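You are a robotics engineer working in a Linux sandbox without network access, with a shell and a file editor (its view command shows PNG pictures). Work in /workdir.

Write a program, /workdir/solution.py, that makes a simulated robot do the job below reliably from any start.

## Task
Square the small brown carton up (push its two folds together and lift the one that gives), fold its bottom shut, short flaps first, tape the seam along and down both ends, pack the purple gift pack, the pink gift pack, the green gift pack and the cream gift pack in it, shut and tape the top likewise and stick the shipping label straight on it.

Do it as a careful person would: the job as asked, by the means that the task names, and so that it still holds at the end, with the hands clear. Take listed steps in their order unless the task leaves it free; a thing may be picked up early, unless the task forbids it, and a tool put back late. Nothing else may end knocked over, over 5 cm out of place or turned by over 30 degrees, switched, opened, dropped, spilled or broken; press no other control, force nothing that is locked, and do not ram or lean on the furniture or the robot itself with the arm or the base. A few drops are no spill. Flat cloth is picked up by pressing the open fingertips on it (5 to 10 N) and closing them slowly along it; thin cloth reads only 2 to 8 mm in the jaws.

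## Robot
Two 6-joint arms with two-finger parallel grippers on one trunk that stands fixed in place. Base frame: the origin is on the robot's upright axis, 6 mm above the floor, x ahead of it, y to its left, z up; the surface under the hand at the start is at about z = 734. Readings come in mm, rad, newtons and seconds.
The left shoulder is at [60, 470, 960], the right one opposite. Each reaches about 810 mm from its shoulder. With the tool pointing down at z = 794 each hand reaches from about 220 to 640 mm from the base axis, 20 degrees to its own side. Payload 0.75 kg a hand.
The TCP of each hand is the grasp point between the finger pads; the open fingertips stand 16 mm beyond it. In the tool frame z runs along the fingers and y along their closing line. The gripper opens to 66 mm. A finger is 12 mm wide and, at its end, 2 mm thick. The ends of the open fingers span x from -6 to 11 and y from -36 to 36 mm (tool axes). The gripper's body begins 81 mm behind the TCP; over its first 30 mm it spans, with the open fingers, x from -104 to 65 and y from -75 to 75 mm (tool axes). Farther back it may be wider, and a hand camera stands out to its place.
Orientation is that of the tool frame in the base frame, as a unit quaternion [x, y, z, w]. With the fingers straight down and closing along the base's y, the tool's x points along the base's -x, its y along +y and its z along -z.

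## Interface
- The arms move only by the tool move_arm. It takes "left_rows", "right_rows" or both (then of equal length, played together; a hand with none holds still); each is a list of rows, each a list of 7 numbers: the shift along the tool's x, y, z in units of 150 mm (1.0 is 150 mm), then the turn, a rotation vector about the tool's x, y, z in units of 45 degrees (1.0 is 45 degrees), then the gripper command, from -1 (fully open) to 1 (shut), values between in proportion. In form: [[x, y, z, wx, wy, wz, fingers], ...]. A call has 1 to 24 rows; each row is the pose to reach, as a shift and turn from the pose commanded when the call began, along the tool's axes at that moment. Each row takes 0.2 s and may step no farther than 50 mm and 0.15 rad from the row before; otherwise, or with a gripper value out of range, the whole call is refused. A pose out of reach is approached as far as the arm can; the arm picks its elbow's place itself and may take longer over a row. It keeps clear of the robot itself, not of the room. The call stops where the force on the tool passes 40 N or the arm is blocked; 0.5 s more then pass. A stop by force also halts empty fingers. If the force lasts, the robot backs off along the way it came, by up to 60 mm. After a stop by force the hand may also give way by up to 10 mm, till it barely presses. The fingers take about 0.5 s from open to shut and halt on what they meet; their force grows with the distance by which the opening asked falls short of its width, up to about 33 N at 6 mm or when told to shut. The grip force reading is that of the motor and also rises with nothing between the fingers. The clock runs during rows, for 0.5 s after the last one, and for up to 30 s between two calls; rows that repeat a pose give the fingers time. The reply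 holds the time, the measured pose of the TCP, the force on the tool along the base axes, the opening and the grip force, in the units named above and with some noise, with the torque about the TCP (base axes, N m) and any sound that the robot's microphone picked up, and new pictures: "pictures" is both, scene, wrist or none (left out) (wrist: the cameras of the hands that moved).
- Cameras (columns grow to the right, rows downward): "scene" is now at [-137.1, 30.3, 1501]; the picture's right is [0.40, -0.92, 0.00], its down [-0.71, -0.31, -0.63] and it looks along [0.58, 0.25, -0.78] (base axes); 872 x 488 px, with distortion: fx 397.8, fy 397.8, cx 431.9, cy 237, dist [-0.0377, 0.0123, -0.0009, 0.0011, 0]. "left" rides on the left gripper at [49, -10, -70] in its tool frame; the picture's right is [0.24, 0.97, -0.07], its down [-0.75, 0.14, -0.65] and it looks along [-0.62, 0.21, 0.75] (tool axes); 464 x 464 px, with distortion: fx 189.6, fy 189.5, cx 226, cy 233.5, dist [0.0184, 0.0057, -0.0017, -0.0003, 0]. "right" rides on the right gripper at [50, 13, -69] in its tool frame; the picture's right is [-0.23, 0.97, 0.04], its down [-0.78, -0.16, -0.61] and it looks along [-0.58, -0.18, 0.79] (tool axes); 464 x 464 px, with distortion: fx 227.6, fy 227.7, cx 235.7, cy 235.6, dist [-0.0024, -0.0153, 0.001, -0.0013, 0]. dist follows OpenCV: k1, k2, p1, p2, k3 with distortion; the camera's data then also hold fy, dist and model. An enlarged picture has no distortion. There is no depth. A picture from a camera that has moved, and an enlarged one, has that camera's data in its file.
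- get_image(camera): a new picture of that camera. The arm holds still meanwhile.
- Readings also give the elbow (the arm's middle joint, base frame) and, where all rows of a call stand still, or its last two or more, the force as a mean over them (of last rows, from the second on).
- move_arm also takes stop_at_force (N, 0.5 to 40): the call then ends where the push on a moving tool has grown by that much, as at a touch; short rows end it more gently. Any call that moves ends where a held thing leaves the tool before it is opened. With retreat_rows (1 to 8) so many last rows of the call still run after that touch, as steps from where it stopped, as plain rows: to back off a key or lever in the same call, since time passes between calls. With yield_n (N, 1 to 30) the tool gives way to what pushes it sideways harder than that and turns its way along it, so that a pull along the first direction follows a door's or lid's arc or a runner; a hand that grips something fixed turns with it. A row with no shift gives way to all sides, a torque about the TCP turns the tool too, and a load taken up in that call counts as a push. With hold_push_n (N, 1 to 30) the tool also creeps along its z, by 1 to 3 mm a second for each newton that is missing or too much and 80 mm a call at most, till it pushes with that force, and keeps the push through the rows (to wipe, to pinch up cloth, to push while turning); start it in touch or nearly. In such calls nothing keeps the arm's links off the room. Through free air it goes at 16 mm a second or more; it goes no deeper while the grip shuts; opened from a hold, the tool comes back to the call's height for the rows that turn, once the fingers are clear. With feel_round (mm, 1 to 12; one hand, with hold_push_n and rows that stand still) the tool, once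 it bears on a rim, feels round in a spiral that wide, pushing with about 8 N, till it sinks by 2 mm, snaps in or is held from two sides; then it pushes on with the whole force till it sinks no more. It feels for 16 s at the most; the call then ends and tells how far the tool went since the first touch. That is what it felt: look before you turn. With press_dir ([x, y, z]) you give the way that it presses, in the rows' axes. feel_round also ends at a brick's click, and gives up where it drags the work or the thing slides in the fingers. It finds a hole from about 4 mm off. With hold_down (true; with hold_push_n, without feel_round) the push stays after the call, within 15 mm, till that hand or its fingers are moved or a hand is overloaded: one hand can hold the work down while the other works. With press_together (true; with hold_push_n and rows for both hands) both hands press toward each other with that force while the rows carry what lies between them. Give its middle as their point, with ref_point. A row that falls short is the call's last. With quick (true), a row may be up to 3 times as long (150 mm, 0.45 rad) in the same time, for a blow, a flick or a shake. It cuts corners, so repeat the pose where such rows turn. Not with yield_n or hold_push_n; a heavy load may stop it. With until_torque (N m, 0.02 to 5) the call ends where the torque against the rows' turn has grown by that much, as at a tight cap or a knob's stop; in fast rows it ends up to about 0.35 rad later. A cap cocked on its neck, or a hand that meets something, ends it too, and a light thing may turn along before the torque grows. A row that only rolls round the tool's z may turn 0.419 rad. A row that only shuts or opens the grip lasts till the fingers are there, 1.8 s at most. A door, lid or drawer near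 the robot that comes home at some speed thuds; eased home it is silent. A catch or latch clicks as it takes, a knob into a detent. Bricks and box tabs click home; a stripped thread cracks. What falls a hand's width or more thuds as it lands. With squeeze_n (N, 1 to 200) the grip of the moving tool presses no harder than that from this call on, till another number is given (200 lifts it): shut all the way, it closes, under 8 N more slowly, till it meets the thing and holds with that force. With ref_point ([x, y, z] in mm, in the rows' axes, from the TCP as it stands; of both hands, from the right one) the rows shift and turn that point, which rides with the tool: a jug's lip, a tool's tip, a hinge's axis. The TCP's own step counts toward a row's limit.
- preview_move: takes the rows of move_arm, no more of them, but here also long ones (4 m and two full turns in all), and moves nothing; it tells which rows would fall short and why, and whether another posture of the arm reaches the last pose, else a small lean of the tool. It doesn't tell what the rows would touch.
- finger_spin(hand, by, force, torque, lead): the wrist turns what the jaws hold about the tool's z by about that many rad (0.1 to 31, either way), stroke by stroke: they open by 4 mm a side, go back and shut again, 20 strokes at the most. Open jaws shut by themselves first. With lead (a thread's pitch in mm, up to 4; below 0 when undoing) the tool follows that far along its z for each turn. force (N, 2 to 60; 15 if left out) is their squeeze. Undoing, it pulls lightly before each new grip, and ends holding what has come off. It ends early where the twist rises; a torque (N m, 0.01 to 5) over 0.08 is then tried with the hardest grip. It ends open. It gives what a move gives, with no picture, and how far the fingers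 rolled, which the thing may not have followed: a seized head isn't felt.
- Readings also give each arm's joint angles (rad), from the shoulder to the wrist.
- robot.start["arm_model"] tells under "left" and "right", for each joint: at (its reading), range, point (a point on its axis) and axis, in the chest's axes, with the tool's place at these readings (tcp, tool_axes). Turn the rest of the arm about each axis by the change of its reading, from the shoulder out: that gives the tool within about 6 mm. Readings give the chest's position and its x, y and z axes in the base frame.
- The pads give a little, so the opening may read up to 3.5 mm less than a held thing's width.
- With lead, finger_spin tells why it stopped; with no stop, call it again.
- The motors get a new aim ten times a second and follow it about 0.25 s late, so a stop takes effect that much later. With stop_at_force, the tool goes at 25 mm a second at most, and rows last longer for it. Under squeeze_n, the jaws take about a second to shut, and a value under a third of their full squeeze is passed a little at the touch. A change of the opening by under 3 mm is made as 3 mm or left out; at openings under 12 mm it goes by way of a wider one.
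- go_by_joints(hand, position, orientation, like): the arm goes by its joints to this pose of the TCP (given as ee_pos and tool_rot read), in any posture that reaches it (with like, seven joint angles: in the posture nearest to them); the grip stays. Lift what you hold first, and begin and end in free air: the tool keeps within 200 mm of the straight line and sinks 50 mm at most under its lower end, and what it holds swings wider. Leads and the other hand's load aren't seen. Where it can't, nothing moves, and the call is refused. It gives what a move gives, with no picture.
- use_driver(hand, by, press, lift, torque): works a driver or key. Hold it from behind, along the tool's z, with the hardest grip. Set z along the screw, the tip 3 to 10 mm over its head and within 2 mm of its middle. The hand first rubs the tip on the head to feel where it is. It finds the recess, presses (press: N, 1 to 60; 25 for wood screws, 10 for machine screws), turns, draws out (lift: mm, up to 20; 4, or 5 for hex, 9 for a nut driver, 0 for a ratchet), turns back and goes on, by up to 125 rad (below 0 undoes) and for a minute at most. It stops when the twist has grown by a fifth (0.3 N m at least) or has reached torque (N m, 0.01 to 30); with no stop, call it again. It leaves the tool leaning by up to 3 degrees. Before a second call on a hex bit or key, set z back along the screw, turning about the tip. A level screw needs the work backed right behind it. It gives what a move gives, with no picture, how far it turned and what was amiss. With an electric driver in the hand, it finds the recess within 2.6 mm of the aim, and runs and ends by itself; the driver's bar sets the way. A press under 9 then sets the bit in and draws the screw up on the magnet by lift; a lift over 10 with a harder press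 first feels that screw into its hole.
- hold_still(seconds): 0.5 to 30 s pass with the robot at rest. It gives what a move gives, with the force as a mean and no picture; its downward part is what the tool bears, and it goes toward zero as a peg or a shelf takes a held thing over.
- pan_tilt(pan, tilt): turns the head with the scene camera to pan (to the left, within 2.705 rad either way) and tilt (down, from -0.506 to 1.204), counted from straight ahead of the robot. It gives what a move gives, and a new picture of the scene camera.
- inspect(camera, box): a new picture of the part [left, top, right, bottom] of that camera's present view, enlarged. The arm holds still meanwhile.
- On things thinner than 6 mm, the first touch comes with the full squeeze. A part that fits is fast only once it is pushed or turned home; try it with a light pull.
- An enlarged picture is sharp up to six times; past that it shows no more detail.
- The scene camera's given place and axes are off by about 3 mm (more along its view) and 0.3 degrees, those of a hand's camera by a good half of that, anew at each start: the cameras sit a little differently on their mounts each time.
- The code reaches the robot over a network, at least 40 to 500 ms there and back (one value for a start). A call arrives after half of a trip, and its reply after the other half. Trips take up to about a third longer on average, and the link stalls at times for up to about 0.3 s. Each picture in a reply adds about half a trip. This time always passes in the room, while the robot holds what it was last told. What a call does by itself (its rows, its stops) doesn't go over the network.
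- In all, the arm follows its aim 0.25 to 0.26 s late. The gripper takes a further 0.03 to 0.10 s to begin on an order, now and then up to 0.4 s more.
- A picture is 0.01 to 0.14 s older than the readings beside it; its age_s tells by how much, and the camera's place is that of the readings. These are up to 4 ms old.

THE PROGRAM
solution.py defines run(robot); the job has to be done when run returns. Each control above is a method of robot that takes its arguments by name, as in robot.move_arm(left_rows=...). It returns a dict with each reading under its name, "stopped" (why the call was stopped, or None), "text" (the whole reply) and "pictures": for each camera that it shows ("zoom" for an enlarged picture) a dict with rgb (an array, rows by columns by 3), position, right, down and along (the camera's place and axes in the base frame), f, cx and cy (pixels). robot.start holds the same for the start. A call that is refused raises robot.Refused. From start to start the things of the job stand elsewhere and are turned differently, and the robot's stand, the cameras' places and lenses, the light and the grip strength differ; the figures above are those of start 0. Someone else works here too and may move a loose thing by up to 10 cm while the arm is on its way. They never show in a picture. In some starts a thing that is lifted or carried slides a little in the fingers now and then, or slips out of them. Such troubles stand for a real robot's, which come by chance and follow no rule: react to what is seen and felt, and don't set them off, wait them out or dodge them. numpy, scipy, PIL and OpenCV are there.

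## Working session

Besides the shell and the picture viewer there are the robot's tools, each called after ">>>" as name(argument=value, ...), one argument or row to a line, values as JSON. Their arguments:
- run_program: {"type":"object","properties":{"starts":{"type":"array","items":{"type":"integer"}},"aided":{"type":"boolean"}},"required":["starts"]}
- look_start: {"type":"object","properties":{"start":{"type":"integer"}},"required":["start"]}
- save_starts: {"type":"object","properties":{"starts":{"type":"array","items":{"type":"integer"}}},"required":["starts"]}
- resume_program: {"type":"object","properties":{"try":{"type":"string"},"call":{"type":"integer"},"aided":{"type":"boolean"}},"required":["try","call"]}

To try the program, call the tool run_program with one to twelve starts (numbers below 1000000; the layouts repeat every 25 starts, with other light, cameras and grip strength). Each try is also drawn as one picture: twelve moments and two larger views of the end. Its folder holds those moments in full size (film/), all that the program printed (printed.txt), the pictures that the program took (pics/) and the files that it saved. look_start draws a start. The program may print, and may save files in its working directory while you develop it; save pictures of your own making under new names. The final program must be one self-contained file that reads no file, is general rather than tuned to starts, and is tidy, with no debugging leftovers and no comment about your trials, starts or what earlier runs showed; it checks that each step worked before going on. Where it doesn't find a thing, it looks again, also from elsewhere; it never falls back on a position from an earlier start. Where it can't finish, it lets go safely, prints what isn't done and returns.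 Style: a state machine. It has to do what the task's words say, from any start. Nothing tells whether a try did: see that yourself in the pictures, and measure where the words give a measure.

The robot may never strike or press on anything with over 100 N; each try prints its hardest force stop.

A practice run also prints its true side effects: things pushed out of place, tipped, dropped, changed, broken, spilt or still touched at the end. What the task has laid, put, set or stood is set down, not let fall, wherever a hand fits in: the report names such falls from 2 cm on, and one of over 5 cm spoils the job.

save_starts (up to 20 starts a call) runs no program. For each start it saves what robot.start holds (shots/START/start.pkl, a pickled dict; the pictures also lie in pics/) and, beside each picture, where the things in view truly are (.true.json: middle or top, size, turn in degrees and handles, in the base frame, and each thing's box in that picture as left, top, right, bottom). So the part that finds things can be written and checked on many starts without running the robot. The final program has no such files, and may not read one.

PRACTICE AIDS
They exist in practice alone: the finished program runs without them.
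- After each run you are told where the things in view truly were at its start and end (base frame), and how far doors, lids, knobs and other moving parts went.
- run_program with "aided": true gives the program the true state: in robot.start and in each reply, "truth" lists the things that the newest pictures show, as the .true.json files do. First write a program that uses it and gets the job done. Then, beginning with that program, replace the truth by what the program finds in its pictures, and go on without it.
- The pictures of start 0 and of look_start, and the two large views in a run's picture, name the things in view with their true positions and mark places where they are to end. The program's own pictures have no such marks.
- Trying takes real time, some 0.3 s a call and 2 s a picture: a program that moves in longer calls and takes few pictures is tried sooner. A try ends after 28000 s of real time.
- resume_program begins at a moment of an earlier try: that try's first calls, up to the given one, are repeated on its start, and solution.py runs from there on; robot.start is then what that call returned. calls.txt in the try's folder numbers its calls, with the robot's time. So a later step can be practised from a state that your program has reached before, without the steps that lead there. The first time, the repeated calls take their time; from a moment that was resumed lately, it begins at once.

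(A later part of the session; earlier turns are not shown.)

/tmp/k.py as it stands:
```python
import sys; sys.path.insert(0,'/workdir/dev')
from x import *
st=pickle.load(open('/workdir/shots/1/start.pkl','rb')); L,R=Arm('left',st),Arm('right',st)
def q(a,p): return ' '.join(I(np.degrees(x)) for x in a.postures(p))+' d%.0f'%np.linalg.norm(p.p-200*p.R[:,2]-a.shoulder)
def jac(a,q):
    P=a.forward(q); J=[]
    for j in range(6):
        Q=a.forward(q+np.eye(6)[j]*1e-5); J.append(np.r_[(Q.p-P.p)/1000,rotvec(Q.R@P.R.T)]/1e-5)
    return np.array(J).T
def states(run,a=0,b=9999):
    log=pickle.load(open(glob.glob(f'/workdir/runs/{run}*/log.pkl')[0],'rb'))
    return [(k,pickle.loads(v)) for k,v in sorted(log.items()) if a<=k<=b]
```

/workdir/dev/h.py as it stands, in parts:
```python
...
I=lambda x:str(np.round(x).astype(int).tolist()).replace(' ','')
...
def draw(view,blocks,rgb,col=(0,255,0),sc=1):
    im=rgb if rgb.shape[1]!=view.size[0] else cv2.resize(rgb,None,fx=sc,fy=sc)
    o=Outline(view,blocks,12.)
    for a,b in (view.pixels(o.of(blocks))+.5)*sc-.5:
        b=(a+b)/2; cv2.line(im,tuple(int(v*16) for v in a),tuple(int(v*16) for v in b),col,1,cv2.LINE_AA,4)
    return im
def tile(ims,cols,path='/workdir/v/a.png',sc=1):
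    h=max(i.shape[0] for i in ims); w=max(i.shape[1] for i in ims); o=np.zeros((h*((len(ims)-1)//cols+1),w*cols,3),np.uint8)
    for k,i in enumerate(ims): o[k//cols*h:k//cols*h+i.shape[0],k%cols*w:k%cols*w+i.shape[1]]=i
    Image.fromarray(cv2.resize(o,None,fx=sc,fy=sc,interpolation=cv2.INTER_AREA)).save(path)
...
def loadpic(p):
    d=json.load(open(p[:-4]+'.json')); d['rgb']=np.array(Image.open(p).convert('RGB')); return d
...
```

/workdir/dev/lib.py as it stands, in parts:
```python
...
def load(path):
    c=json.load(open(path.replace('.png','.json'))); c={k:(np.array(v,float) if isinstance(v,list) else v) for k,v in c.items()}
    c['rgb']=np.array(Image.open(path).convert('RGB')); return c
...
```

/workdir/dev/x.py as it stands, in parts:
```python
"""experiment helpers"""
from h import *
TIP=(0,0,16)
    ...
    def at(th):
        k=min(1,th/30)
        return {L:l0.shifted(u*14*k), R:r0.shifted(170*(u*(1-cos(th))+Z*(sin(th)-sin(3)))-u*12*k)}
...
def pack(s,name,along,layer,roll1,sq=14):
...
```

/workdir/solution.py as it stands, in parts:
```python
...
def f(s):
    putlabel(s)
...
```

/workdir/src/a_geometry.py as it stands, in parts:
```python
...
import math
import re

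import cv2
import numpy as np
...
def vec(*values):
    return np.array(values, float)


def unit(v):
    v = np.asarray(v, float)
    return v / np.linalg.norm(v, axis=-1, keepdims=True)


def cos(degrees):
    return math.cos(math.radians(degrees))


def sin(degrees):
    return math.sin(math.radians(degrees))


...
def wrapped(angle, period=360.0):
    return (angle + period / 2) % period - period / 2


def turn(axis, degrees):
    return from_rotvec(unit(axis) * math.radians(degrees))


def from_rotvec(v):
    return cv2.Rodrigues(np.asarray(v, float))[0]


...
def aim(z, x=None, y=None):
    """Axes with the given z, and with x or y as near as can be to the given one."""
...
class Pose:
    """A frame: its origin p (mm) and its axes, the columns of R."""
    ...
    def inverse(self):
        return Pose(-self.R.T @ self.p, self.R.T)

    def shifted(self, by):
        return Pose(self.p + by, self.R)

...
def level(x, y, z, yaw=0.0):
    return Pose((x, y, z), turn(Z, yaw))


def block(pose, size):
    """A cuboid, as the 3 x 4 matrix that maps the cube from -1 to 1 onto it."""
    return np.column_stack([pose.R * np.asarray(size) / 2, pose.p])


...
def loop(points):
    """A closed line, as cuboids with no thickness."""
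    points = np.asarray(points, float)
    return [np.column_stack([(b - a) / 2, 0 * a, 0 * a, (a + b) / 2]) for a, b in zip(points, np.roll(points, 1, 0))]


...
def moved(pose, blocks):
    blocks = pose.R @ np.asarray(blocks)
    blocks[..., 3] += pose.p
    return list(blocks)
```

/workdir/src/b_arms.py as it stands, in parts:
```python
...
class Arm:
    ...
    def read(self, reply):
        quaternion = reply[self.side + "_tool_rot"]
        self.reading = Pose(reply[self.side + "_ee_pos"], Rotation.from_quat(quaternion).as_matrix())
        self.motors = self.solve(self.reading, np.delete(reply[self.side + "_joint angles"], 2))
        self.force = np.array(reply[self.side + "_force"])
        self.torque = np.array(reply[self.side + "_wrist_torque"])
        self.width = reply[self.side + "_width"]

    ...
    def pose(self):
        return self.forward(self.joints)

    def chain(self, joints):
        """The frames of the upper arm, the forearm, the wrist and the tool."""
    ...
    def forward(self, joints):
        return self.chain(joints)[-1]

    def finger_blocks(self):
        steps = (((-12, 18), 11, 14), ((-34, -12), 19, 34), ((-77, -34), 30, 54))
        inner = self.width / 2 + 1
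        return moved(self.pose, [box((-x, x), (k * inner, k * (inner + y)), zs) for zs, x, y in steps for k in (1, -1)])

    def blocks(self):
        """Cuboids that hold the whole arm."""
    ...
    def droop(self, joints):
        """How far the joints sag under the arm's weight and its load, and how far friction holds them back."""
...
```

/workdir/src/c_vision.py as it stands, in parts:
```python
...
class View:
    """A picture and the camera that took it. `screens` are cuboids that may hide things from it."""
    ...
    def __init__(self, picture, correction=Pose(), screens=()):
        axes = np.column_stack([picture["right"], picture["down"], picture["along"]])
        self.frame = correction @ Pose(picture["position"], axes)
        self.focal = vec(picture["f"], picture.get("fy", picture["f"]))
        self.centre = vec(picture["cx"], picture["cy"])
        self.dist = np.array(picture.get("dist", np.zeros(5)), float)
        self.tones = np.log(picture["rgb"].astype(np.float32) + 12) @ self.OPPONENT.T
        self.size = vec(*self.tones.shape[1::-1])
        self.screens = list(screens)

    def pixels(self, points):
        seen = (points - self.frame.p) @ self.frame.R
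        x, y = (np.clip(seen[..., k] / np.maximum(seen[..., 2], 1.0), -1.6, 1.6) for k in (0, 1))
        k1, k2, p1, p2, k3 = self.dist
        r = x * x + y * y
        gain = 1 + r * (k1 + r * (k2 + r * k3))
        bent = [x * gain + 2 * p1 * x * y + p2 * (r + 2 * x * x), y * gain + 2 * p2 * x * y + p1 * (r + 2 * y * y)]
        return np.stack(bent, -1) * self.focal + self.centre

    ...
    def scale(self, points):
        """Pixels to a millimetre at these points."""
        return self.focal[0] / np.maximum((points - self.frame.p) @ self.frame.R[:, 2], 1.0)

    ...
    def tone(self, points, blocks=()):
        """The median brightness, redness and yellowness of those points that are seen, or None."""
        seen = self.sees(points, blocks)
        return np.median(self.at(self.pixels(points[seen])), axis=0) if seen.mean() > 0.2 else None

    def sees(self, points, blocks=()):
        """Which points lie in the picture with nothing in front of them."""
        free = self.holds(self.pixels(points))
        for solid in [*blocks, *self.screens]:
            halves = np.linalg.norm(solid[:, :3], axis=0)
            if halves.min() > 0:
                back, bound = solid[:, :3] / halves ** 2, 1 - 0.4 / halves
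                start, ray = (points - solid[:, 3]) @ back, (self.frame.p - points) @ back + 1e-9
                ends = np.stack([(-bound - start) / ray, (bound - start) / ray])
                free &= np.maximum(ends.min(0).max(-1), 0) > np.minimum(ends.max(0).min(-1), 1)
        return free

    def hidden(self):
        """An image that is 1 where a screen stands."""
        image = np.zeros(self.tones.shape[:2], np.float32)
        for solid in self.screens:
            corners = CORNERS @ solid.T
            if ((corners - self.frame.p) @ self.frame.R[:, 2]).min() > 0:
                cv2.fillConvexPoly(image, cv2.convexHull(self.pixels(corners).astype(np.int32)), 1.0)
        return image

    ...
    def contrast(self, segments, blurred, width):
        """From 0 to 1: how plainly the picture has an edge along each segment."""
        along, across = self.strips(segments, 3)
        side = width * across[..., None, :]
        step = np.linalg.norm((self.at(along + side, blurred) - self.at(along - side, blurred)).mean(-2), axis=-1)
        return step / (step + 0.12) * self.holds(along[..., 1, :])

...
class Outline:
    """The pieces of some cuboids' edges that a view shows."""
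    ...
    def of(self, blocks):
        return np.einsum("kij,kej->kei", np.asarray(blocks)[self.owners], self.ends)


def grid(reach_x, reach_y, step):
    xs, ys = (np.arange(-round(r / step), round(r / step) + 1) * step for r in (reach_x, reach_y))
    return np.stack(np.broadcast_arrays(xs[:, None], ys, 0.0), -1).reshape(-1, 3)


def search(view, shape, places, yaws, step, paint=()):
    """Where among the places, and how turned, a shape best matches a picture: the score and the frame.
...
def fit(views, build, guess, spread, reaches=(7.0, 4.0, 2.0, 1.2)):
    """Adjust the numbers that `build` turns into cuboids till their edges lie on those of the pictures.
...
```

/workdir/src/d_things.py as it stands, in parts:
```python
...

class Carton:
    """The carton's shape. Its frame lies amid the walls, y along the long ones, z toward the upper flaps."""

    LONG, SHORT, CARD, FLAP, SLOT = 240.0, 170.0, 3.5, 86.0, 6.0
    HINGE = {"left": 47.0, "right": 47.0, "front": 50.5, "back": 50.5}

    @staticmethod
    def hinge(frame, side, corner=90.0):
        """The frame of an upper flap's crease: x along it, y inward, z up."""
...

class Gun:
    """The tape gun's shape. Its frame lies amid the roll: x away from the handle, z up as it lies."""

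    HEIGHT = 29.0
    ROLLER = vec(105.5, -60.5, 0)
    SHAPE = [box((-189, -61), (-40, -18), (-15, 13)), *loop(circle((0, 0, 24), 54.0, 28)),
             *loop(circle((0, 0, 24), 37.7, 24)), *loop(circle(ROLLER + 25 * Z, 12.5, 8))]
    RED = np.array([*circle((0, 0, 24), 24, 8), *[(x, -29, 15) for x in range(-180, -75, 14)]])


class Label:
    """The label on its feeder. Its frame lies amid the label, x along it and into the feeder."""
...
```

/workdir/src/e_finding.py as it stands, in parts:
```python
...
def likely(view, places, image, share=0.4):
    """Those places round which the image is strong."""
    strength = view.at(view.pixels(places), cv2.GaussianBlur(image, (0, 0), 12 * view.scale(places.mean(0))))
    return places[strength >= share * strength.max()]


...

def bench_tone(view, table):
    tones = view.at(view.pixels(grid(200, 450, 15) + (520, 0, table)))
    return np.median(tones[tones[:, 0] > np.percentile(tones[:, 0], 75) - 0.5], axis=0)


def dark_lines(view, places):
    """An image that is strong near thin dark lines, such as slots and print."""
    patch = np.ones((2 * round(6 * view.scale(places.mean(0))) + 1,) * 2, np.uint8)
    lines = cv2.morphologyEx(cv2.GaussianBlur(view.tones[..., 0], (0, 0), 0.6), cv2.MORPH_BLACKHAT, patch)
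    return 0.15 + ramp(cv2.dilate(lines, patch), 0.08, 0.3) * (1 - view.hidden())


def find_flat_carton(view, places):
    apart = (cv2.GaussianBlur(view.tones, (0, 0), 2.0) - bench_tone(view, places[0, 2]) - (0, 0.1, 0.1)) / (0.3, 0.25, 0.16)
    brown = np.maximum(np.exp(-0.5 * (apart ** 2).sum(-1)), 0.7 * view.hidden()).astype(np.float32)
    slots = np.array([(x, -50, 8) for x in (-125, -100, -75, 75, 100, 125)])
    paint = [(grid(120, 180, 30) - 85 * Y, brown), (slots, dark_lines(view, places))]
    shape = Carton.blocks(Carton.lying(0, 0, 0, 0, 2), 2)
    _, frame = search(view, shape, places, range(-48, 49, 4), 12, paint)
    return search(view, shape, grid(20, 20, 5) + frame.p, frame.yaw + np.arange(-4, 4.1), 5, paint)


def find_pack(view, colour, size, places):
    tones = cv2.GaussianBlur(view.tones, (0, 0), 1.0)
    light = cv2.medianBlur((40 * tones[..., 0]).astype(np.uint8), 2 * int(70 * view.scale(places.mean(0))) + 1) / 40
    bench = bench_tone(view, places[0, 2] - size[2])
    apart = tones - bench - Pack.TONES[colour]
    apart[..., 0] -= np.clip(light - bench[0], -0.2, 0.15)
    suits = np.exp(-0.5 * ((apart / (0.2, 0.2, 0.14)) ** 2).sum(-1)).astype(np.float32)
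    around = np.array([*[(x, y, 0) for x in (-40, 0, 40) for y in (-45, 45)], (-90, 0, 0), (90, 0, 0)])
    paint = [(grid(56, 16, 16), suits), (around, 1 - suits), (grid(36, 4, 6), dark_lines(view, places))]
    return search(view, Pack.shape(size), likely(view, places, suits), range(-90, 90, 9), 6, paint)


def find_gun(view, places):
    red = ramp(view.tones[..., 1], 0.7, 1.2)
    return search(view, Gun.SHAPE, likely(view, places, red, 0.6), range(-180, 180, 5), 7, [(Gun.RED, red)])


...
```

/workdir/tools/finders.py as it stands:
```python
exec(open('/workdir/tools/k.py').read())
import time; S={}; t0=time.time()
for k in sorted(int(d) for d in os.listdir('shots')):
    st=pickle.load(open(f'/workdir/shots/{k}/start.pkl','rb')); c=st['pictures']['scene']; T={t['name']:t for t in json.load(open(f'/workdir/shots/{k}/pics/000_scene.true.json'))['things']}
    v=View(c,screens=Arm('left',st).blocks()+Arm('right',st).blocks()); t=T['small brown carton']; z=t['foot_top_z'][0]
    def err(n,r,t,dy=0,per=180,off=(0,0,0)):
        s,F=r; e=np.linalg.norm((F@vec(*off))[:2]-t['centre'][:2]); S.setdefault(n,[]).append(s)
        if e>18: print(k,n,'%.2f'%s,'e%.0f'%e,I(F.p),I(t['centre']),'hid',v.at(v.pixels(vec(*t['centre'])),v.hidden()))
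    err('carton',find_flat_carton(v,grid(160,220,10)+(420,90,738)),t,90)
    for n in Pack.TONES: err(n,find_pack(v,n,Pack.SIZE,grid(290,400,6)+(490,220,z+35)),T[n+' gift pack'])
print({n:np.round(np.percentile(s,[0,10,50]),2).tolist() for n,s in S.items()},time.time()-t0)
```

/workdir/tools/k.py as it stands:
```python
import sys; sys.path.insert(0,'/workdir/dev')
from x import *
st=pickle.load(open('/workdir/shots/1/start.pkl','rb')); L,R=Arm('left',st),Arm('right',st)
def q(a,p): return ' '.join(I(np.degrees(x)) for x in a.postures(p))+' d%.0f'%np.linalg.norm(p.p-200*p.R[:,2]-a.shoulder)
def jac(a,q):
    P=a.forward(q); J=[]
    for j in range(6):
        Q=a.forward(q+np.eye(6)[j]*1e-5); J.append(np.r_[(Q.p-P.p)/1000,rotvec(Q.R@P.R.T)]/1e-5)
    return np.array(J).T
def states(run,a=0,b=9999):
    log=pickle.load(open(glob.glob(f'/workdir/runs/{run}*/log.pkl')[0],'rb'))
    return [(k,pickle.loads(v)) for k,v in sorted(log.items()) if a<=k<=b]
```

View /workdir/v/a.png

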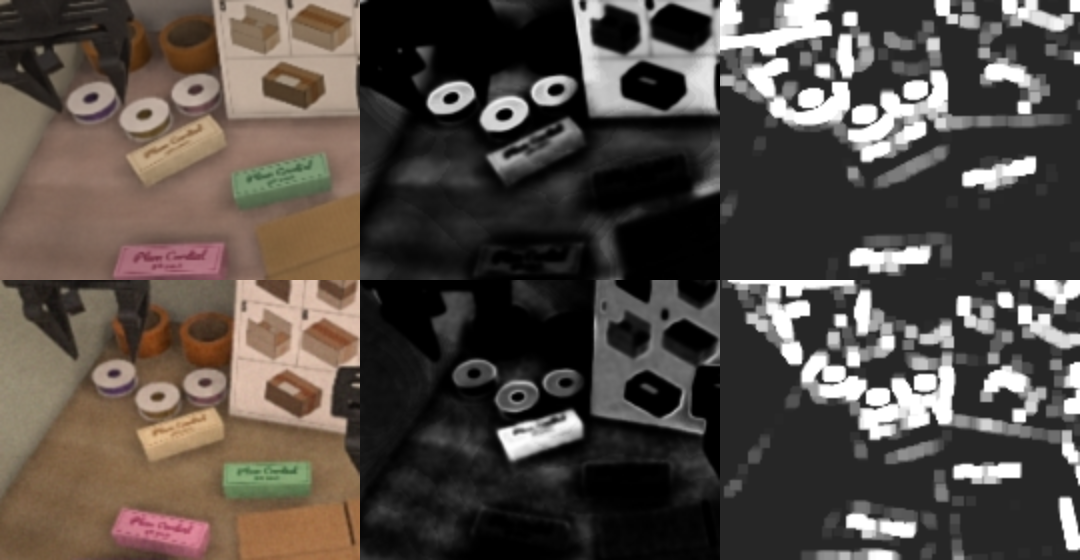

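```bash
cd /workdir; cat > /tmp/a.py <<'E'
exec(open('/workdir/tools/k.py').read())
D={}
for k in sorted(int(d) for d in os.listdir('shots')):
    st=pickle.load(open(f'/workdir/shots/{k}/start.pkl','rb')); c=st['pictures']['scene']; T={t['name']:t for t in json.load(open(f'/workdir/shots/{k}/pics/000_scene.true.json'))['things']}
    v=View(c,screens=Arm('left',st).blocks()+Arm('right',st).blocks()); z=T['small brown carton']['foot_top_z'][0]
    x=v.at(v.pixels(grid(250,400,8)+(720,50,z)),cv2.GaussianBlur(v.tones,(0,0),1)); w=np.median(x[x[:,0]>np.percentile(x[:,0],92)],0); D.setdefault('white',[]).append(w)
    for n,t in T.items():
        if n.endswith('gift pack') and 'goal' not in n or n=='small brown carton':
            x=v.tone(level(*t['centre'][:2],t['foot_top_z'][1],t['yaw'])@grid(55,18,3))
            if x is not None: D.setdefault(n,[]).append(x-w); D.setdefault(n+' b',[]).append(x-bench_tone(v,z))
np.set_printoptions(precision=2)
for n,x in D.items(): x=np.array(x); print(n,len(x),np.median(x,0),x.std(0),x.min(0),x.max(0))
E
python3 /tmp/a.py
```

```text
white 32 [5.26 0.08 0.09] [0.12 0.08 0.04] [ 4.99 -0.08  0.01] [5.49 0.2  0.16]
small brown carton 32 [-0.5   0.25  0.33] [0.06 0.03 0.04] [-0.67  0.19  0.25] [-0.38  0.34  0.43]
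small brown carton b 32 [-0.01  0.12  0.12] [0.04 0.06 0.07] [-0.13 -0.    0.01] [0.04 0.26 0.31]
purple gift pack 30 [-0.31  0.23 -0.34] [0.07 0.02 0.02] [-0.55  0.18 -0.41] [-0.19  0.3  -0.31]
purple gift pack b 30 [ 0.16  0.08 -0.54] [0.08 0.07 0.06] [-0.02 -0.03 -0.65] [ 0.3   0.24 -0.4 ]
pink gift pack 32 [-0.22  0.48 -0.04] [0.1  0.04 0.02] [-0.57  0.42 -0.07] [-0.06  0.55  0.  ]
pink gift pack b 32 [ 0.25  0.32 -0.24] [0.08 0.06 0.06] [ 0.03  0.24 -0.34] [ 0.4   0.48 -0.11]
green gift pack 32 [-0.37 -0.48  0.02] [0.08 0.04 0.02] [-0.59 -0.55 -0.02] [-0.25 -0.41  0.06]
green gift pack b 32 [ 0.12 -0.61 -0.18] [0.07 0.07 0.06] [-0.02 -0.78 -0.29] [ 0.25 -0.5  -0.06]
cream gift pack 32 [-0.13  0.07  0.17] [0.07 0.01 0.02] [-0.32  0.04  0.13] [0.01 0.1  0.2 ]
cream gift pack b 32 [ 0.37 -0.06 -0.04] [0.07 0.06 0.06] [ 0.19 -0.19 -0.13] [0.49 0.05 0.08]
```

```bash
cd /workdir; python3 - <<'E'
p='/workdir/src/d_things.py'; s=open(p).read()
a=s.index('class Carton:'); b=s.index('class Gun:')
s=s[:a]+'''@dataclass(frozen=True, eq=False)
class Carton:
    """The carton. Its frame lies amid the walls, y along the long ones, z toward the upper flaps.

    `corner` is the angle between the walls; `upper` tells how far each flap of SIDES is folded in."""

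    frame: Pose
    corner: float = 90.0
    upper: tuple = (0.0, 0.0, 0.0, 0.0)
    lower: float = 0.0

    LONG, SHORT, CARD, FLAP, SLOT, LID = 240.0, 170.0, 3.5, 86.0, 6.0, 52.3
    SIDES = {"left": 47.0, "right": 47.0, "front": 50.5, "back": 50.5}

    @staticmethod
    def lying(base, corner):
        """The carton as it lies on its front wall; `base` is on the table under that wall's middle."""
        middle = vec(sin(corner), -cos(corner), 0) * Carton.SHORT / 2 + X * Carton.CARD
        return Carton(base @ Pose(R=aim(-X, y=Y)) @ Pose(middle), corner)

    @property
    def seam(self):
        """The frame amid the shut lid, x along the seam."""
        return self.frame @ level(0, 0, self.LID, -90)

    def hinge(self, side):
        """The frame of an upper flap's crease: x along it, y inward, z up."""
        across = vec(sin(self.corner), -cos(self.corner), 0)
        sign = 1 if side in ("right", "front") else -1
        if side in ("left", "right"):
            middle, inward = -sign * Y * self.LONG / 2, sign * vec(-across[1], across[0], 0)
        else:
            middle, inward = -sign * across * self.SHORT / 2, sign * X
        axes = np.column_stack([(inward[1], -inward[0], 0), inward, Z])
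        return self.frame @ Pose(middle - inward * self.CARD / 2 + Z * self.SIDES[side], axes)

    def blocks(self):
        """Four upper flaps, four walls and four lower flaps, each in the order of SIDES."""
        uppers, walls, lowers = [], [], []
        for (side, height), fold in zip(self.SIDES.items(), self.upper):
            crease = self.hinge(side)
            width = self.SHORT if side in ("left", "right") else self.LONG
            size, out = (width - self.SLOT, self.CARD, self.FLAP), Pose(Z * self.FLAP / 2)
            uppers.append(block(crease @ Pose(R=turn(X, -fold)) @ out, size))
            walls.append(block(crease @ Pose(-Z * height), (width, self.CARD, 2 * height)))
            lowers.append(block(crease @ Pose(-2 * Z * height, turn(X, 180 + self.lower)) @ out, size))
        return uppers + walls + lowers


class Pack:
    """A gift pack. Its frame lies amid its top, x along it. The tones are counted from white."""

    SIZE = vec(138, 47.5, 35)
    TONES = {"purple": (-0.3, 0.23, -0.34), "pink": (-0.22, 0.48, -0.04),
             "green": (-0.35, -0.48, 0.02), "cream": (-0.12, 0.07, 0.17)}

    @staticmethod
    def shape(size):
        return [block(Pose(-Z * size[2] / 2), size)]


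'''+s[b:]
open(p,'w').write(s)
p='/workdir/src/a_geometry.py'; s=open(p).read(); s=s.replace("import re\n","import re\nfrom dataclasses import dataclass, replace\n"); open(p,'w').write(s)
p='/workdir/src/c_vision.py'; s=open(p).read()
s=s.replace("        self.screens = list(screens)\n",'''        self.screens = list(screens)

    def carried(self, by):
        """Move the camera, and its screens with it."""
        self.frame, self.screens = by @ self.frame, moved(by, self.screens)
''')
open(p,'w').write(s)
p='/workdir/src/e_finding.py'; s=open(p).read()
a=s.index('def bench_tone'); b=s.index('def dark_lines')
s=s[:a]+'''def white_tone(view, table):
    """The tone of white paper, from the brightest things at the back of the bench."""
    tones = view.at(view.pixels(grid(250, 400, 8) + (720, 50, table)), cv2.GaussianBlur(view.tones, (0, 0), 1.0))
    return np.median(tones[tones[:, 0] >= np.percentile(tones[:, 0], 92)], axis=0)


def likeness(view, tone, spread):
    apart = (cv2.GaussianBlur(view.tones, (0, 0), 1.2) - tone) / spread
    return np.exp(-0.5 * (apart ** 2).sum(-1)).astype(np.float32)


'''+s[b:]
a=s.index('def find_flat_carton'); b=s.index('def find_gun')
s=s[:a]+'''def find_flat_carton(view, white, places):
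    brown = np.maximum(likeness(view, white + (-0.5, 0.25, 0.33), (0.3, 0.15, 0.14)), 0.7 * view.hidden())
    slots = np.array([(x, -50, 8) for x in (-125, -100, -75, 75, 100, 125)])
    paint = [(grid(120, 180, 30) - 85 * Y, brown), (slots, dark_lines(view, places))]
    shape = Carton.lying(Pose(), 2).blocks()
    _, base = search(view, shape, places, range(-48, 49, 4), 12, paint)
    return search(view, shape, grid(20, 20, 5) + base.p, base.yaw + np.arange(-4, 4.1), 5, paint)


def find_pack(view, tone, size, places):
    suits = likeness(view, tone, (0.2, 0.12, 0.08))
    around = np.array([*[(x, y, 0) for x in (-40, 0, 40) for y in (-45, 45)], (-90, 0, 0), (90, 0, 0)])
    paint = [(grid(56, 16, 16), np.maximum(suits, 0.5 * view.hidden())), (around, 1 - suits)]
    return search(view, Pack.shape(size), likely(view, places, suits, 0.2), range(-90, 90, 9), 6, paint)


'''+s[b:]
s=s.rstrip('\n')+'''


def find_carton(views, guess, reach, corners):
    """A standing carton within `reach` mm of a guess, and the share of its edges that were found."""
    view, frame = views[0], guess.frame
    for step in (12, 5) if reach > 30 else (5,):
        yaws = frame.yaw + np.arange(-round(reach / step / 1.5), round(reach / step / 1.5) + 1) * step / 2.5
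        found = [(*search(view, replace(guess, frame=Pose(), corner=corner).blocks(), grid(reach, reach, step) + frame.p,
                          yaws, step), corner) for corner in corners]
        _, frame, corner = max(found, key=lambda f: f[0])
        reach, corners = 15, [c for c in corners if abs(c - corner) < 9]

    def build(numbers):
        return Carton(level(*numbers[:4]), numbers[4], tuple(numbers[5:]), guess.lower)

    start = [*frame.p, frame.yaw, corner, *flap_angles(view, replace(guess, frame=frame, corner=corner))]
    numbers, share = fit(views, lambda n: build(n).blocks(), start, (10, 10, 0.2, 5, 3, 5, 5, 5, 5))
    return build(numbers), share


def flap_angles(view, carton):
    """How far each upper flap is folded; where the picture cannot tell, as far as expected."""
    blurred = cv2.GaussianBlur(view.tones, (0, 0), 1.5 * view.scale(carton.frame.p))
    folds, found = np.arange(-48.0, 121.0, 3.0), list(carton.upper)
    for index in (2, 3, 0, 1):
        scores = []
        for fold in folds:
            found[index] = fold
            blocks = replace(carton, upper=found).blocks()[:8]
            edges = Outline(view, [blocks[index]]).of([blocks[index]])
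            edges = edges[view.sees(edges.mean(1), blocks)]
            scores.append((view.contrast(edges, blurred, 3.0) - 0.3).sum() + 2 * (abs(fold - carton.upper[index]) < 7))
        found[index] = folds[np.argmax(scores - 0.002 * np.abs(folds - carton.upper[index]))]
    return found


def calibrate(sightings, blocks):
    """The zero errors of the arms' joints, and the shift of the things, that make hand pictures match the things.

    A sighting is an arm, the readings of its joints, and a view taken at them."""
    arms = list(dict.fromkeys(arm for arm, _, _ in sightings))
    trials = np.radians(list(itertools.product(np.arange(-7.5, 7.6, 1.25), repeat=3)))
    scores = {arm: 0.0 for arm in arms}
    for arm, motors, view in sightings:
        _, fore, wrist, tool = arm.chain(motors)
        axes = np.array([fore.R[:, 2], fore.R[:, 1], tool.R[:, 2]]) * arm.signs[3:, None]
        edges = Outline(view, blocks, 40.0).of(blocks) - wrist.p
        edges = np.einsum("nij,kej->nkei", Rotation.from_rotvec(-trials @ axes).as_matrix(), edges) + wrist.p
        scores[arm] += view.contrast(edges, cv2.GaussianBlur(view.tones, (0, 0), 2.0), 7.0).sum(1)
    mounts = [arm.forward(motors).inverse() @ view.frame for arm, motors, view in sightings]

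    def build(numbers):
        errors = numbers[3:].reshape(-1, 6)
        for (arm, motors, view), mount, play in zip(sightings, mounts, errors[len(arms):]):
            view.carried(arm.forward(motors + errors[arms.index(arm)] + play) @ mount @ view.frame.inverse())
        return moved(Pose(numbers[:3]), blocks)

    guess = np.concatenate([(0, 0, 0), *[(0, 0, 0, *trials[scores[arm].argmax()]) for arm in arms], np.zeros(6 * len(sightings))])
    spread = np.r_[4, 4, 4, np.radians([1, 1, 1, 3, 3, 3] * len(arms) + [0.15, 0.15, 0.2, 0.3, 0.3, 0.3] * len(sightings))]
    numbers, share = fit([view for _, _, view in sightings], build, guess, spread, (16, 12, 9, 6, 4, 2.5, 2))
    return dict(zip(arms, numbers[3:].reshape(-1, 6))), numbers[:3], share

'''
open(p,'w').write(s)
p='/workdir/tools/finders.py'; s=open(p).read()
s=s.replace("    err('carton',find_flat_carton(v,","    w=white_tone(v,738); err('carton',find_flat_carton(v,w,").replace("find_pack(v,n,","find_pack(v,w+Pack.TONES[n],"); open(p,'w').write(s)
p='/workdir/tools/k.py'; s=open(p).read().replace("from x import *","from h import *"); open(p,'w').write(s)
E
cat >> dev/h.py <<'E'

def truecarton(T,guess=None):
    """standing carton from a truth dict"""
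    t=T['small brown carton']; now={n.replace('small brown carton ',''):x['now'] for n,x in T.items() if 'now' in x and 'brown carton ' in n}
    up=t['centre'][2]<835; y=turn(Z,t['yaw'])@X*(1 if up else -1); V=np.cross(y,Z)
    th=([v if 'back' not in n else 180-v for n,v in now.items() if n.endswith('wall')]+[88])[0]; th=180-th if up else th
    sides=('right','left','front','back') if up else Carton.SIDES
    return Carton(Pose(vec(*t['centre'])+85*(V*sin(th)-y*cos(th))+1.75*V,aim(Z,y=y)),th,tuple(now.get(f"{k} {'top' if up else 'bottom'} flap",90) for k in sides),90*up)
def cstr(c,ref=None):
    if ref is None: return f'{I(c.frame.p)} yaw{c.frame.yaw:.1f} th{c.corner:.1f} {I(c.upper)}'
    return f'{I(c.frame.p-ref.frame.p)} yaw{wrapped(c.frame.yaw-ref.frame.yaw):.1f} th{c.corner-ref.corner:.1f} {I(vec(*c.upper)-ref.upper)}'
E
python3 tools/finders.py; cat > /tmp/a.py <<'E'
exec(open('/workdir/tools/k.py').read())
import time
for run in ('030_start1','030_start4'):
    T=json.load(open(f'runs/{run}/my/005_scene.json'))['truth']; t=T['small brown carton']
    W=Carton.lying(level(*t['centre'][:2],t['foot_top_z'][0],t['yaw']+90),2).blocks()+[block(level(*t['centre'],t['yaw']),t['size']) for n,t in T.items() if n.endswith('gift pack') and 'goal' not in n]
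    for sel in (range(11),(0,3,5,7),(1,4,6,8),(2,3,6,9)):
        D=[]
        for a in (R,L):
            fs=sorted(glob.glob(f'runs/{run}/my/*{a.side}.png'))
            for i in sel:
                c=loadpic(fs[i]); a.motors=np.array(c['arms'][a.side]['q']); D.append((a,a.motors,View(c,screens=a.finger_blocks())))
        t0=time.time(); z,sh,s=calibrate(D,W); print(run,np.degrees(z[R]),np.degrees(z[L]),sh,'%.2f %.1fs'%(s,time.time()-t0))
E
python3 /tmp/a.py
```

```text
8 cream 0.20 e243 [298,184,765] [468,358,748] hid 0.0
52 purple 0.21 e37 [586,466,766] [564,496,749] hid 1.0
55 cream 0.26 e444 [286,124,780] [667,352,762] hid 1.0
{'carton': [0.21, 0.25, 0.39], 'purple': [0.2, 0.27, 0.39], 'pink': [0.15, 0.26, 0.36], 'green': [0.25, 0.31, 0.37], 'cream': [0.18, 0.22, 0.33]} 40.70528602600098
030_start1 [nan nan nan nan nan nan] [nan nan nan nan nan nan] [nan nan nan] 0.00 3.1s
030_start1 [nan nan nan nan nan nan] [nan nan nan nan nan nan] [nan nan nan] 0.00 1.0s
030_start1 [nan nan nan nan nan nan] [nan nan nan nan nan nan] [nan nan nan] 0.00 1.2s
030_start1 [nan nan nan nan nan nan] [nan nan nan nan nan nan] [nan nan nan] 0.00 1.1s
030_start4 [nan nan nan nan nan nan] [nan nan nan nan nan nan] [nan nan nan] 0.00 3.0s
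030_start4 [nan nan nan nan nan nan] [nan nan nan nan nan nan] [nan nan nan] 0.00 1.0s
030_start4 [nan nan nan nan nan nan] [nan nan nan nan nan nan] [nan nan nan] 0.00 1.1s
030_start4 [nan nan nan nan nan nan] [nan nan nan nan nan nan] [nan nan nan] 0.00 1.1s/workdir/src/a_geometry.py:79: RuntimeWarning: overflow encountered in matmul
  return Pose(self.p + self.R @ other.p, self.R @ other.R)
/workdir/src/a_geometry.py:132: RuntimeWarning: overflow encountered in matmul
  blocks = pose.R @ np.asarray(blocks)
/workdir/src/c_vision.py:24: RuntimeWarning: overflow encountered in matmul
  seen = (points - self.frame.p) @ self.frame.R
/workdir/src/c_vision.py:25: RuntimeWarning: invalid value encountered in divide
  x, y = (np.clip(seen[..., k] / np.maximum(seen[..., 2], 1.0), -1.6, 1.6) for k in (0, 1))
/workdir/src/c_vision.py:24: RuntimeWarning: invalid value encountered in matmul
  seen = (points - self.frame.p) @ self.frame.R
/workdir/src/a_geometry.py:87: RuntimeWarning: overflow encountered in matmul
  return Pose(-self.R.T @ self.p, self.R.T)
/workdir/src/a_geometry.py:79: RuntimeWarning: invalid value encountered in matmul
  return Pose(self.p + self.R @ other.p, self.R @ other.R)
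/workdir/src/a_geometry.py:79: RuntimeWarning: invalid value encountered in add
  return Pose(self.p + self.R @ other.p, self.R @ other.R)
/workdir/src/a_geometry.py:133: RuntimeWarning: invalid value encountered in add
  blocks[..., 3] += pose.p
/workdir/src/a_geometry.py:87: RuntimeWarning: invalid value encountered in matmul
  return Pose(-self.R.T @ self.p, self.R.T)
/workdir/src/a_geometry.py:132: RuntimeWarning: invalid value encountered in matmul
  blocks = pose.R @ np.asarray(blocks)
```

```bash
cd /workdir; python3 - <<'E'
p='/workdir/src/c_vision.py'; s=open(p).read()
a=s.index('        self.screens = list(screens)'); b=s.index('    def pixels')
s=s[:a]+'        self.screens = moved(self.frame.inverse(), screens)\n\n'+s[b:]
s=s.replace("[*blocks, *self.screens]","[*blocks, *moved(self.frame, self.screens)]").replace("for solid in self.screens:","for solid in moved(self.frame, self.screens):")
open(p,'w').write(s)
p='/workdir/src/a_geometry.py'; s=open(p).read(); s=s.replace("pose.R @ np.asarray(blocks)","pose.R @ np.reshape(blocks, (-1, 3, 4))"); open(p,'w').write(s)
p='/workdir/src/e_finding.py'; s=open(p).read()
s=s.replace("view.carried(arm.forward(motors + errors[arms.index(arm)] + play) @ mount @ view.frame.inverse())","view.frame = arm.forward(motors + errors[arms.index(arm)] + play) @ mount")
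s=s.replace("(around, 1 - suits)]","(around, 1 - suits),\n             (grid(36, 4, 6), dark_lines(view, places))]")
open(p,'w').write(s)
E
python3 tools/finders.py & python3 /tmp/a.py; wait
```

```text
030_start1 [ 0.2  0.1 -0.4 -2.3  1.8 -1.1] [-0.5 -0.9  1.1  3.  -2.3  1.7] [-0.8 -2.4  4.1] 0.66 9.5s
030_start1 [ 0.2  0.1 -0.4 -2.4  1.8 -1. ] [-0.4 -0.7  0.8  3.1 -2.3  1.5] [-0.4 -2.7  3.3] 0.66 2.6s
030_start1 [ 0.2  0.2 -0.8 -2.2  2.  -1.2] [-0.4 -0.9  1.2  2.9 -2.4  1.8] [ 0.3 -2.4  3.4] 0.66 2.8s
030_start1 [ 0.2  0.1 -0.2 -2.3  1.7 -1.3] [-0.2 -0.6  0.8  3.  -2.5  1.9] [-1.5 -3.9  1.9] 0.64 3.0s
030_start4 [-1.  -0.1 -0.5  4.8  1.3  0.3] [-0.4 -0.4  0.5  2.  -0.8  1. ] [-1.4 -0.4  3.9] 0.62 9.6s
030_start4 [-1.2 -0.5  0.1  4.4  1.5  0.1] [-0.1  0.1  0.1  2.1 -0.8  1.2] [-2.4 -2.6  2. ] 0.65 2.2s
030_start4 [-0.8  0.9 -1.8  4.5  2.1  1.9] [-0.5 -0.2 -0.   2.1 -0.8  0.9] [ 2.2 -1.7  4.6] 0.58 3.0s
030_start4 [-1.1  0.4 -1.   4.4  1.8  0.8] [-0.4 -0.6  0.8  1.9 -0.9  1. ] [-1.9  0.4  3.4] 0.63 3.2s
2 purple 0.13 e65 [622,466,766] [564,496,749] hid 1.0
6 cream 0.21 e23 [556,118,782] [561,96,766] hid 0.0
9 purple 0.10 e40 [616,400,785] [581,419,769] hid 1.0
52 purple 0.08 e48 [562,448,766] [564,496,749] hid 1.0
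55 cream 0.14 e24 [664,328,780] [667,352,762] hid 1.0
{'carton': [0.21, 0.25, 0.39], 'purple': [0.08, 0.21, 0.41], 'pink': [0.15, 0.23, 0.39], 'green': [0.28, 0.33, 0.39], 'cream': [0.14, 0.22, 0.36]} 42.96895742416382
```

```bash
cd /workdir; cat > /tmp/a.py <<'E'
exec(open('/workdir/tools/k.py').read())
np.set_printoptions(precision=2)
Z0={'030_start1':([.2,.1,-.4,-2.3,1.8,-1.1],[-.5,-.9,1.1,3,-2.3,1.7]),'030_start4':([-1,0,-.5,4.5,1.5,.5],[-.4,-.4,.5,2,-.8,1])}
for run in Z0:
    T=json.load(open(f'runs/{run}/my/005_scene.json'))['truth']; t=T['small brown carton']
    W=Carton.lying(level(*t['centre'][:2],t['foot_top_z'][0],t['yaw']+90),2).blocks()+[block(level(*t['centre'],t['yaw']),t['size']) for n,t in T.items() if n.endswith('gift pack') and 'goal' not in n]
    t=T['red tape gun']; W+=moved(level(*t['centre'],t['yaw'])@Pose((37,10,0)),Gun.SHAPE); t=T['shipping label']; W+=moved(level(*t['centre'],t['yaw']+90),Label.EDGE+[Label.FEEDER])
    for a,z0 in zip((R,L),Z0[run]):
        D=[]
        for f in sorted(glob.glob(f'runs/{run}/my/*{a.side}.png')):
            c=loadpic(f); a.motors=np.array(c['arms'][a.side]['q']); v=View(c,screens=a.finger_blocks()); D.append((a.motors,v,a.pose.inverse()@v.frame,a.droop(a.motors)[0]))
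        for sk in (1e-3,.5):
            def build(n):
                for (q,v,m,sag),play in zip(D,n[7:].reshape(-1,6)): v.frame=a.forward(q+np.radians(n[1:7]+play)-n[0]*sag)@m
                return W
            n,s=fit([d[1] for d in D],build,np.r_[0,z0,np.zeros(6*len(D))],np.r_[sk,1,1,1,3,3,3,[.2,.2,.2,.3,.3,.3]*len(D)],(12,9,6,4,2.5,2))
            print(run,a.side,n[:7],'%.2f'%s,'play',n[7:].reshape(-1,6).std(0))
        print('  sag',np.degrees([d[3] for d in D]).mean(0),np.degrees([d[3] for d in D]).std(0))
E
python3 /tmp/a.py
```

```text
030_start1 right [-0.    0.13  1.02 -1.21 -1.87  1.88 -1.76] 0.72 play [0.24 0.17 0.28 0.25 0.19 0.39]
030_start1 right [-0.14  0.13  1.16 -1.17 -1.87  1.89 -1.76] 0.71 play [0.23 0.16 0.29 0.25 0.18 0.39]
  sag [ 0.   -1.05 -0.28  0.01  0.    0.  ] [0.   0.08 0.02 0.02 0.02 0.  ]
030_start1 left [ 0.   -0.79 -0.55  1.21  3.11 -2.47  1.5 ] 0.65 play [0.22 0.11 0.25 0.18 0.24 0.18]
030_start1 left [ 0.06 -0.78 -0.62  1.2   3.11 -2.48  1.5 ] 0.65 play [0.22 0.11 0.25 0.18 0.24 0.18]
  sag [ 0.   -1.05 -0.28  0.01  0.    0.  ] [0.   0.08 0.02 0.02 0.02 0.  ]
030_start4 right [-0.   -1.9   0.24 -0.32  3.97  1.73  0.01] 0.66 play [0.29 0.16 0.25 0.38 0.3  0.26]
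030_start4 right [-0.1  -1.9   0.34 -0.29  3.98  1.73  0.  ] 0.66 play [0.29 0.15 0.25 0.38 0.3  0.26]
  sag [ 0.   -1.05 -0.28  0.01  0.    0.  ] [0.   0.08 0.02 0.02 0.02 0.  ]
030_start4 left [-0.   -0.5   0.02  0.42  2.04 -1.17  0.89] 0.78 play [0.27 0.11 0.22 0.16 0.14 0.18]
030_start4 left [-0.03 -0.5   0.05  0.43  2.04 -1.17  0.89] 0.78 play [0.26 0.11 0.22 0.16 0.14 0.18]
  sag [ 0.   -1.05 -0.28  0.01  0.    0.  ] [0.   0.08 0.02 0.02 0.02 0.  ]
```

```bash
cd /workdir; python3 - <<'E'
s=open('/tmp/a.py').read()
a=s.index("        for sk in")
s=s[:a]+'''        Q=np.array([d[0] for d in D]); S=np.sign(np.diff(Q,axis=0)); D=D[1:]
        def build(n):
            for (q,v,m,sag),play,sg in zip(D,n[18:].reshape(-1,6),S): v.frame=a.forward(q+np.radians(n[:6]+play-n[6:12]*sg))@m@Pose(n[12:15],from_rotvec(np.radians(n[15:18])))
            return W
        n,s=fit([d[1] for d in D],build,np.r_[z0,np.zeros(12+6*len(D))],np.r_[1,1,1,3,3,3,[.4]*6,[1.5]*3,[.15]*3,[.15]*6*len(D)],(12,9,6,4,2.5,2))
        print(run,a.side,n[:6],'bl',n[6:12],'cam',n[12:18],'%.2f'%s,'play',n[18:].reshape(-1,6).std(0))
'''
open('/tmp/b.py','w').write(s)
E
python3 /tmp/b.py
```

```text
030_start1 right [ 0.25  0.95 -1.07 -1.79  1.7  -1.65] bl [ 0.05 -0.   -0.09  0.15  0.04  0.06] cam [ 0.72  2.33  1.01 -0.02 -0.09 -0.1 ] 0.72 play [0.1  0.08 0.09 0.06 0.13 0.17]
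030_start1 left [-0.73 -1.53  1.82  2.98 -2.23  1.69] bl [-0.05 -0.03  0.06 -0.08 -0.01 -0.01] cam [-2.47 -1.29  5.73  0.04 -0.04 -0.01] 0.65 play [0.1  0.06 0.1  0.1  0.06 0.09]
030_start4 right [-1.84  0.14 -0.43  4.21  1.78  0.01] bl [ 0.07 -0.09 -0.17  0.07  0.11 -0.03] cam [-1.31  1.85  2.84 -0.24 -0.27 -0.19] 0.65 play [0.16 0.1  0.11 0.05 0.17 0.11]
030_start4 left [-0.48 -0.72  0.84  1.95 -0.98  1.01] bl [ 0.01  0.    0.06  0.   -0.05  0.03] cam [-0.16 -0.65  4.85  0.06  0.06  0.04] 0.78 play [0.11 0.06 0.08 0.08 0.06 0.07]
```

```bash
cd /workdir; cat > /tmp/a.py <<'E'
exec(open('/workdir/tools/k.py').read())
ims=[]
def W(w): return [b for k in(1,-1) for b in loop([(3,k*w/2,16),(-3,k*w/2,16),(-20,k*w/2,-28),(20,k*w/2,-28)])]
for f in ('030_start1/my/017_right','030_start1/my/044_left','030_start4/my/017_right','030_start4/my/044_left'):
    c=loadpic(f'runs/{f}.png'); A=c['arms'][f.split('_')[-1]]; v=View(c,Pose(A['p'],A['R']).inverse()); rgb=(255*(c['rgb']/255.)**.55).astype(np.uint8)
    ims.append(draw(v,W(A['w']),rgb,sc=1.6)[200:620]); print(v.frame.p)
tile(ims,2)
E
python3 /tmp/a.py
```

```text
[ 50.4  16.8 -71.8]
[ 54.7  -8.7 -73. ]
[ 48.5  13.8 -71.8]
[ 49.9 -12.3 -74.9]
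```

View /workdir/v/a.png

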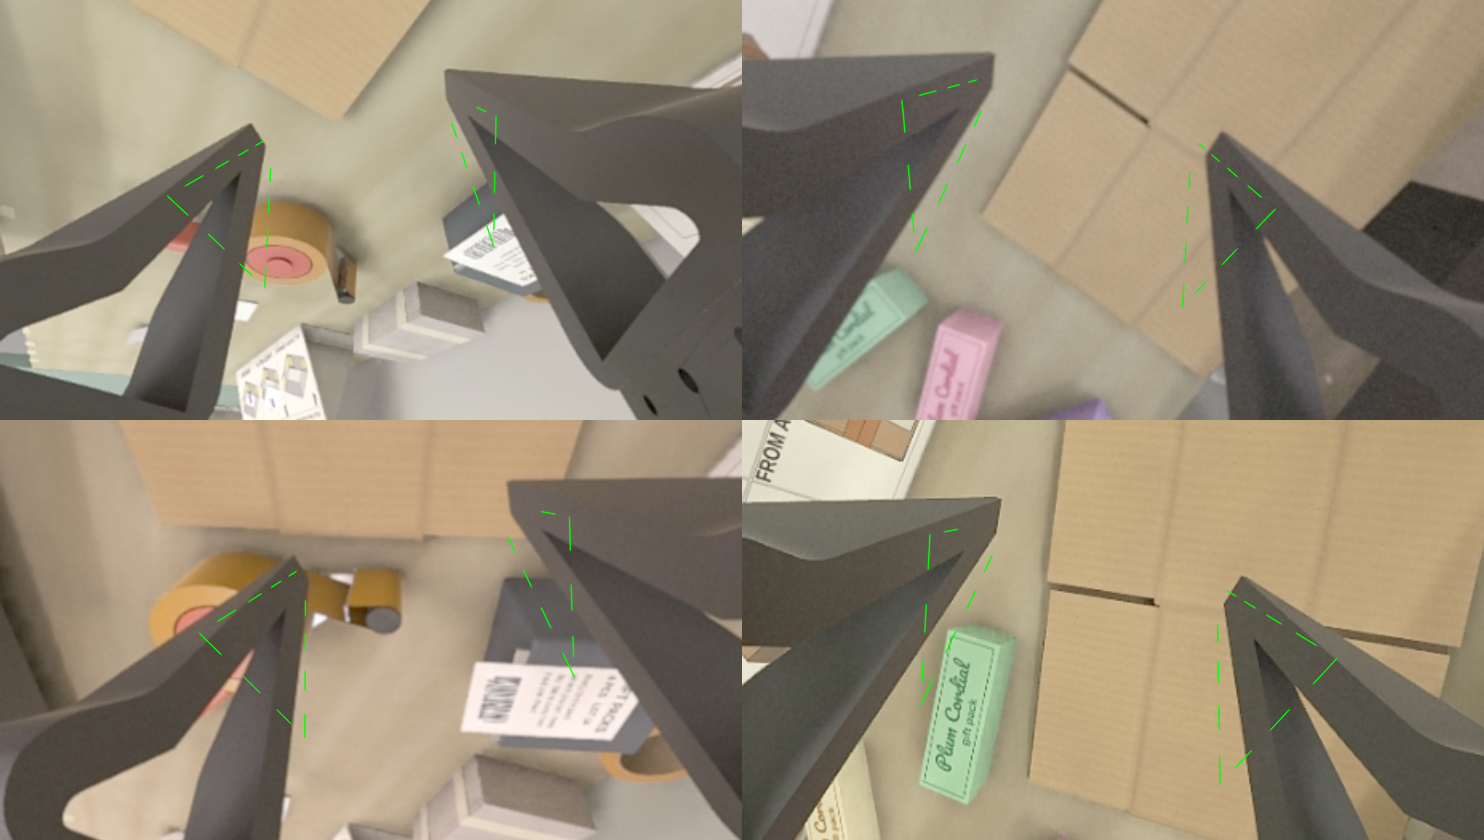

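```bash
cd /workdir; cat > /tmp/a.py <<'E'
exec(open('/workdir/tools/k.py').read())
px={'030_start1/my/017_right':((0,0),[(251,123),(266,146),(100,215),(228,360)],[(445,69),(446,99),(650,81),(560,300)]),
'030_start1/my/044_left':((742,0),[(993,53),(993,83),(800,58),(860,297)],[(1222,132),(1206,156),(1340,222),(1236,360)]),
'030_start4/my/017_right':((0,420),[(295,555),(307,575),(170,637),(282,780)],[(507,480),(510,511),(700,478),(640,710)]),
'030_start4/my/044_left':((742,420),[(1001,497),(997,532),(800,505),(850,728)],[(1243,576),(1224,600),(1380,672),(1250,810)])}
D=[]
for f,(o,a,b) in px.items():
    c=loadpic(f'runs/{f}.png'); A=c['arms'][f.split('_')[-1]]; v=View(c,Pose(A['p'],A['R']).inverse())
    for k,u in((-1,a),(1,b)): D.append((v,k,(np.array(u)-o+(0,200)+.5)/1.6-.5))
def res(x):
    r=[]
    for v,k,u in D:
        P=x.reshape(4,3)*(1,k,1); w=v.pixels(P); r+=[*(w[:2]-u[:2]).ravel()]+[unit(w[i+2]-w[i])[::-1]*(1,-1)@(u[i+2]-w[i]) for i in(0,1)]
    return np.r_[r,10*(x[8]+20),10*(x[11]+30)]
x=least_squares(res,[-3,35,16,3,33,16,-15,50,-20,20,33,-30]).x; print(x.reshape(4,3))
seg=lambda a,b:np.column_stack([(b-a)/2,0*a,0*a,(a+b)/2])
def W(x): return [seg(*(x.reshape(4,3)[[i,j]]*(1,k,1))) for k in(1,-1) for i,j in((0,1),(0,2),(1,3))]
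V=[]
for k in sorted(int(d) for d in os.listdir('shots')):
    st=pickle.load(open(f'/workdir/shots/{k}/start.pkl','rb'))
    V+=[View(st['pictures'][a],Arm(a,st).reading.inverse()) for a in('left','right')]
P0=[v.frame for v in V]; x0=x
def build(n):
    for v,p,d in zip(V,P0,n[12:].reshape(-1,3)): v.frame=p.shifted(d)
    return W(n[:12])
d0=np.array([-fit([v],lambda d:moved(Pose(d),W(x)),(0,0,0),(2,2,2),(5,3,2,1,.5))[0] for v in V])
n,s=fit(V,build,np.r_[x,d0.ravel()],np.r_[[3]*8,.01,3,3,.01,[3]*3*len(V)],(1,.6,.4)); d=n[12:].reshape(-1,3); x=(n[:12].reshape(4,3)-d.mean(0)*(1,0,1)); print(x,s,d[::2].mean(0),d[1::2].mean(0),d.std(0))
r=[fit([v],lambda d:moved(Pose(d),W(x)),(0,0,0),(2,2,2),(5,3,2,1,.5)) for v in V]; print(np.sort([round(100*a[1]) for a in r]))
for v,k,u in D[::2]: print(fit([v],lambda d:moved(Pose(-d),W(x)),(0,0,0),(2,2,2),(5,3,2,1,.5)),v.frame.R.T@fit([v],lambda d:moved(Pose(-d),W(x)),(0,0,0),(2,2,2),(5,3,2,1,.5))[0])
E
python3 /tmp/a.py
```

```text
[[  8.   35.2  18.9]
 [ -1.6  34.7  18.7]
 [  7.6  76.3 -20. ]
 [-20.4  40.7 -30. ]]
[[  4.9  36.2  28.3]
 [ -5.   36.1  22. ]
 [ 14.   56.9 -17.8]
 [-22.9  41.  -27.8]] 0.96587986 [-0.2 -2.5 -1.6] [ 1.5  1.5 -2.7] [1.7 2.3 1.9]
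[67 67 68 68 69 69 75 75 75 75 75 75 75 75 75 75 75 75 75 75 75 75 75 76 76 76 76 76 76 76 76 76 76 76 76 76 76 76 76 76 76 76 76 76 76 76 76 76 76 76 76 76 76 76 76 76 76 76 76 76 76 76 76 76]
(array([-1.3,  1.4,  0.1]), np.float32(0.7581462)) [1.6 0.6 0.7]
(array([-2.1, -2.9,  4.8]), np.float32(0.7507225)) [-3.3 -2.4  4.3]
(array([ 0.5, -1.7,  1.6]), np.float32(0.65167224)) [-1.8 -0.8  1.3]
(array([-0.5, -0.6,  2.1]), np.float32(0.7605182)) [-0.5 -0.9  2. ]
```

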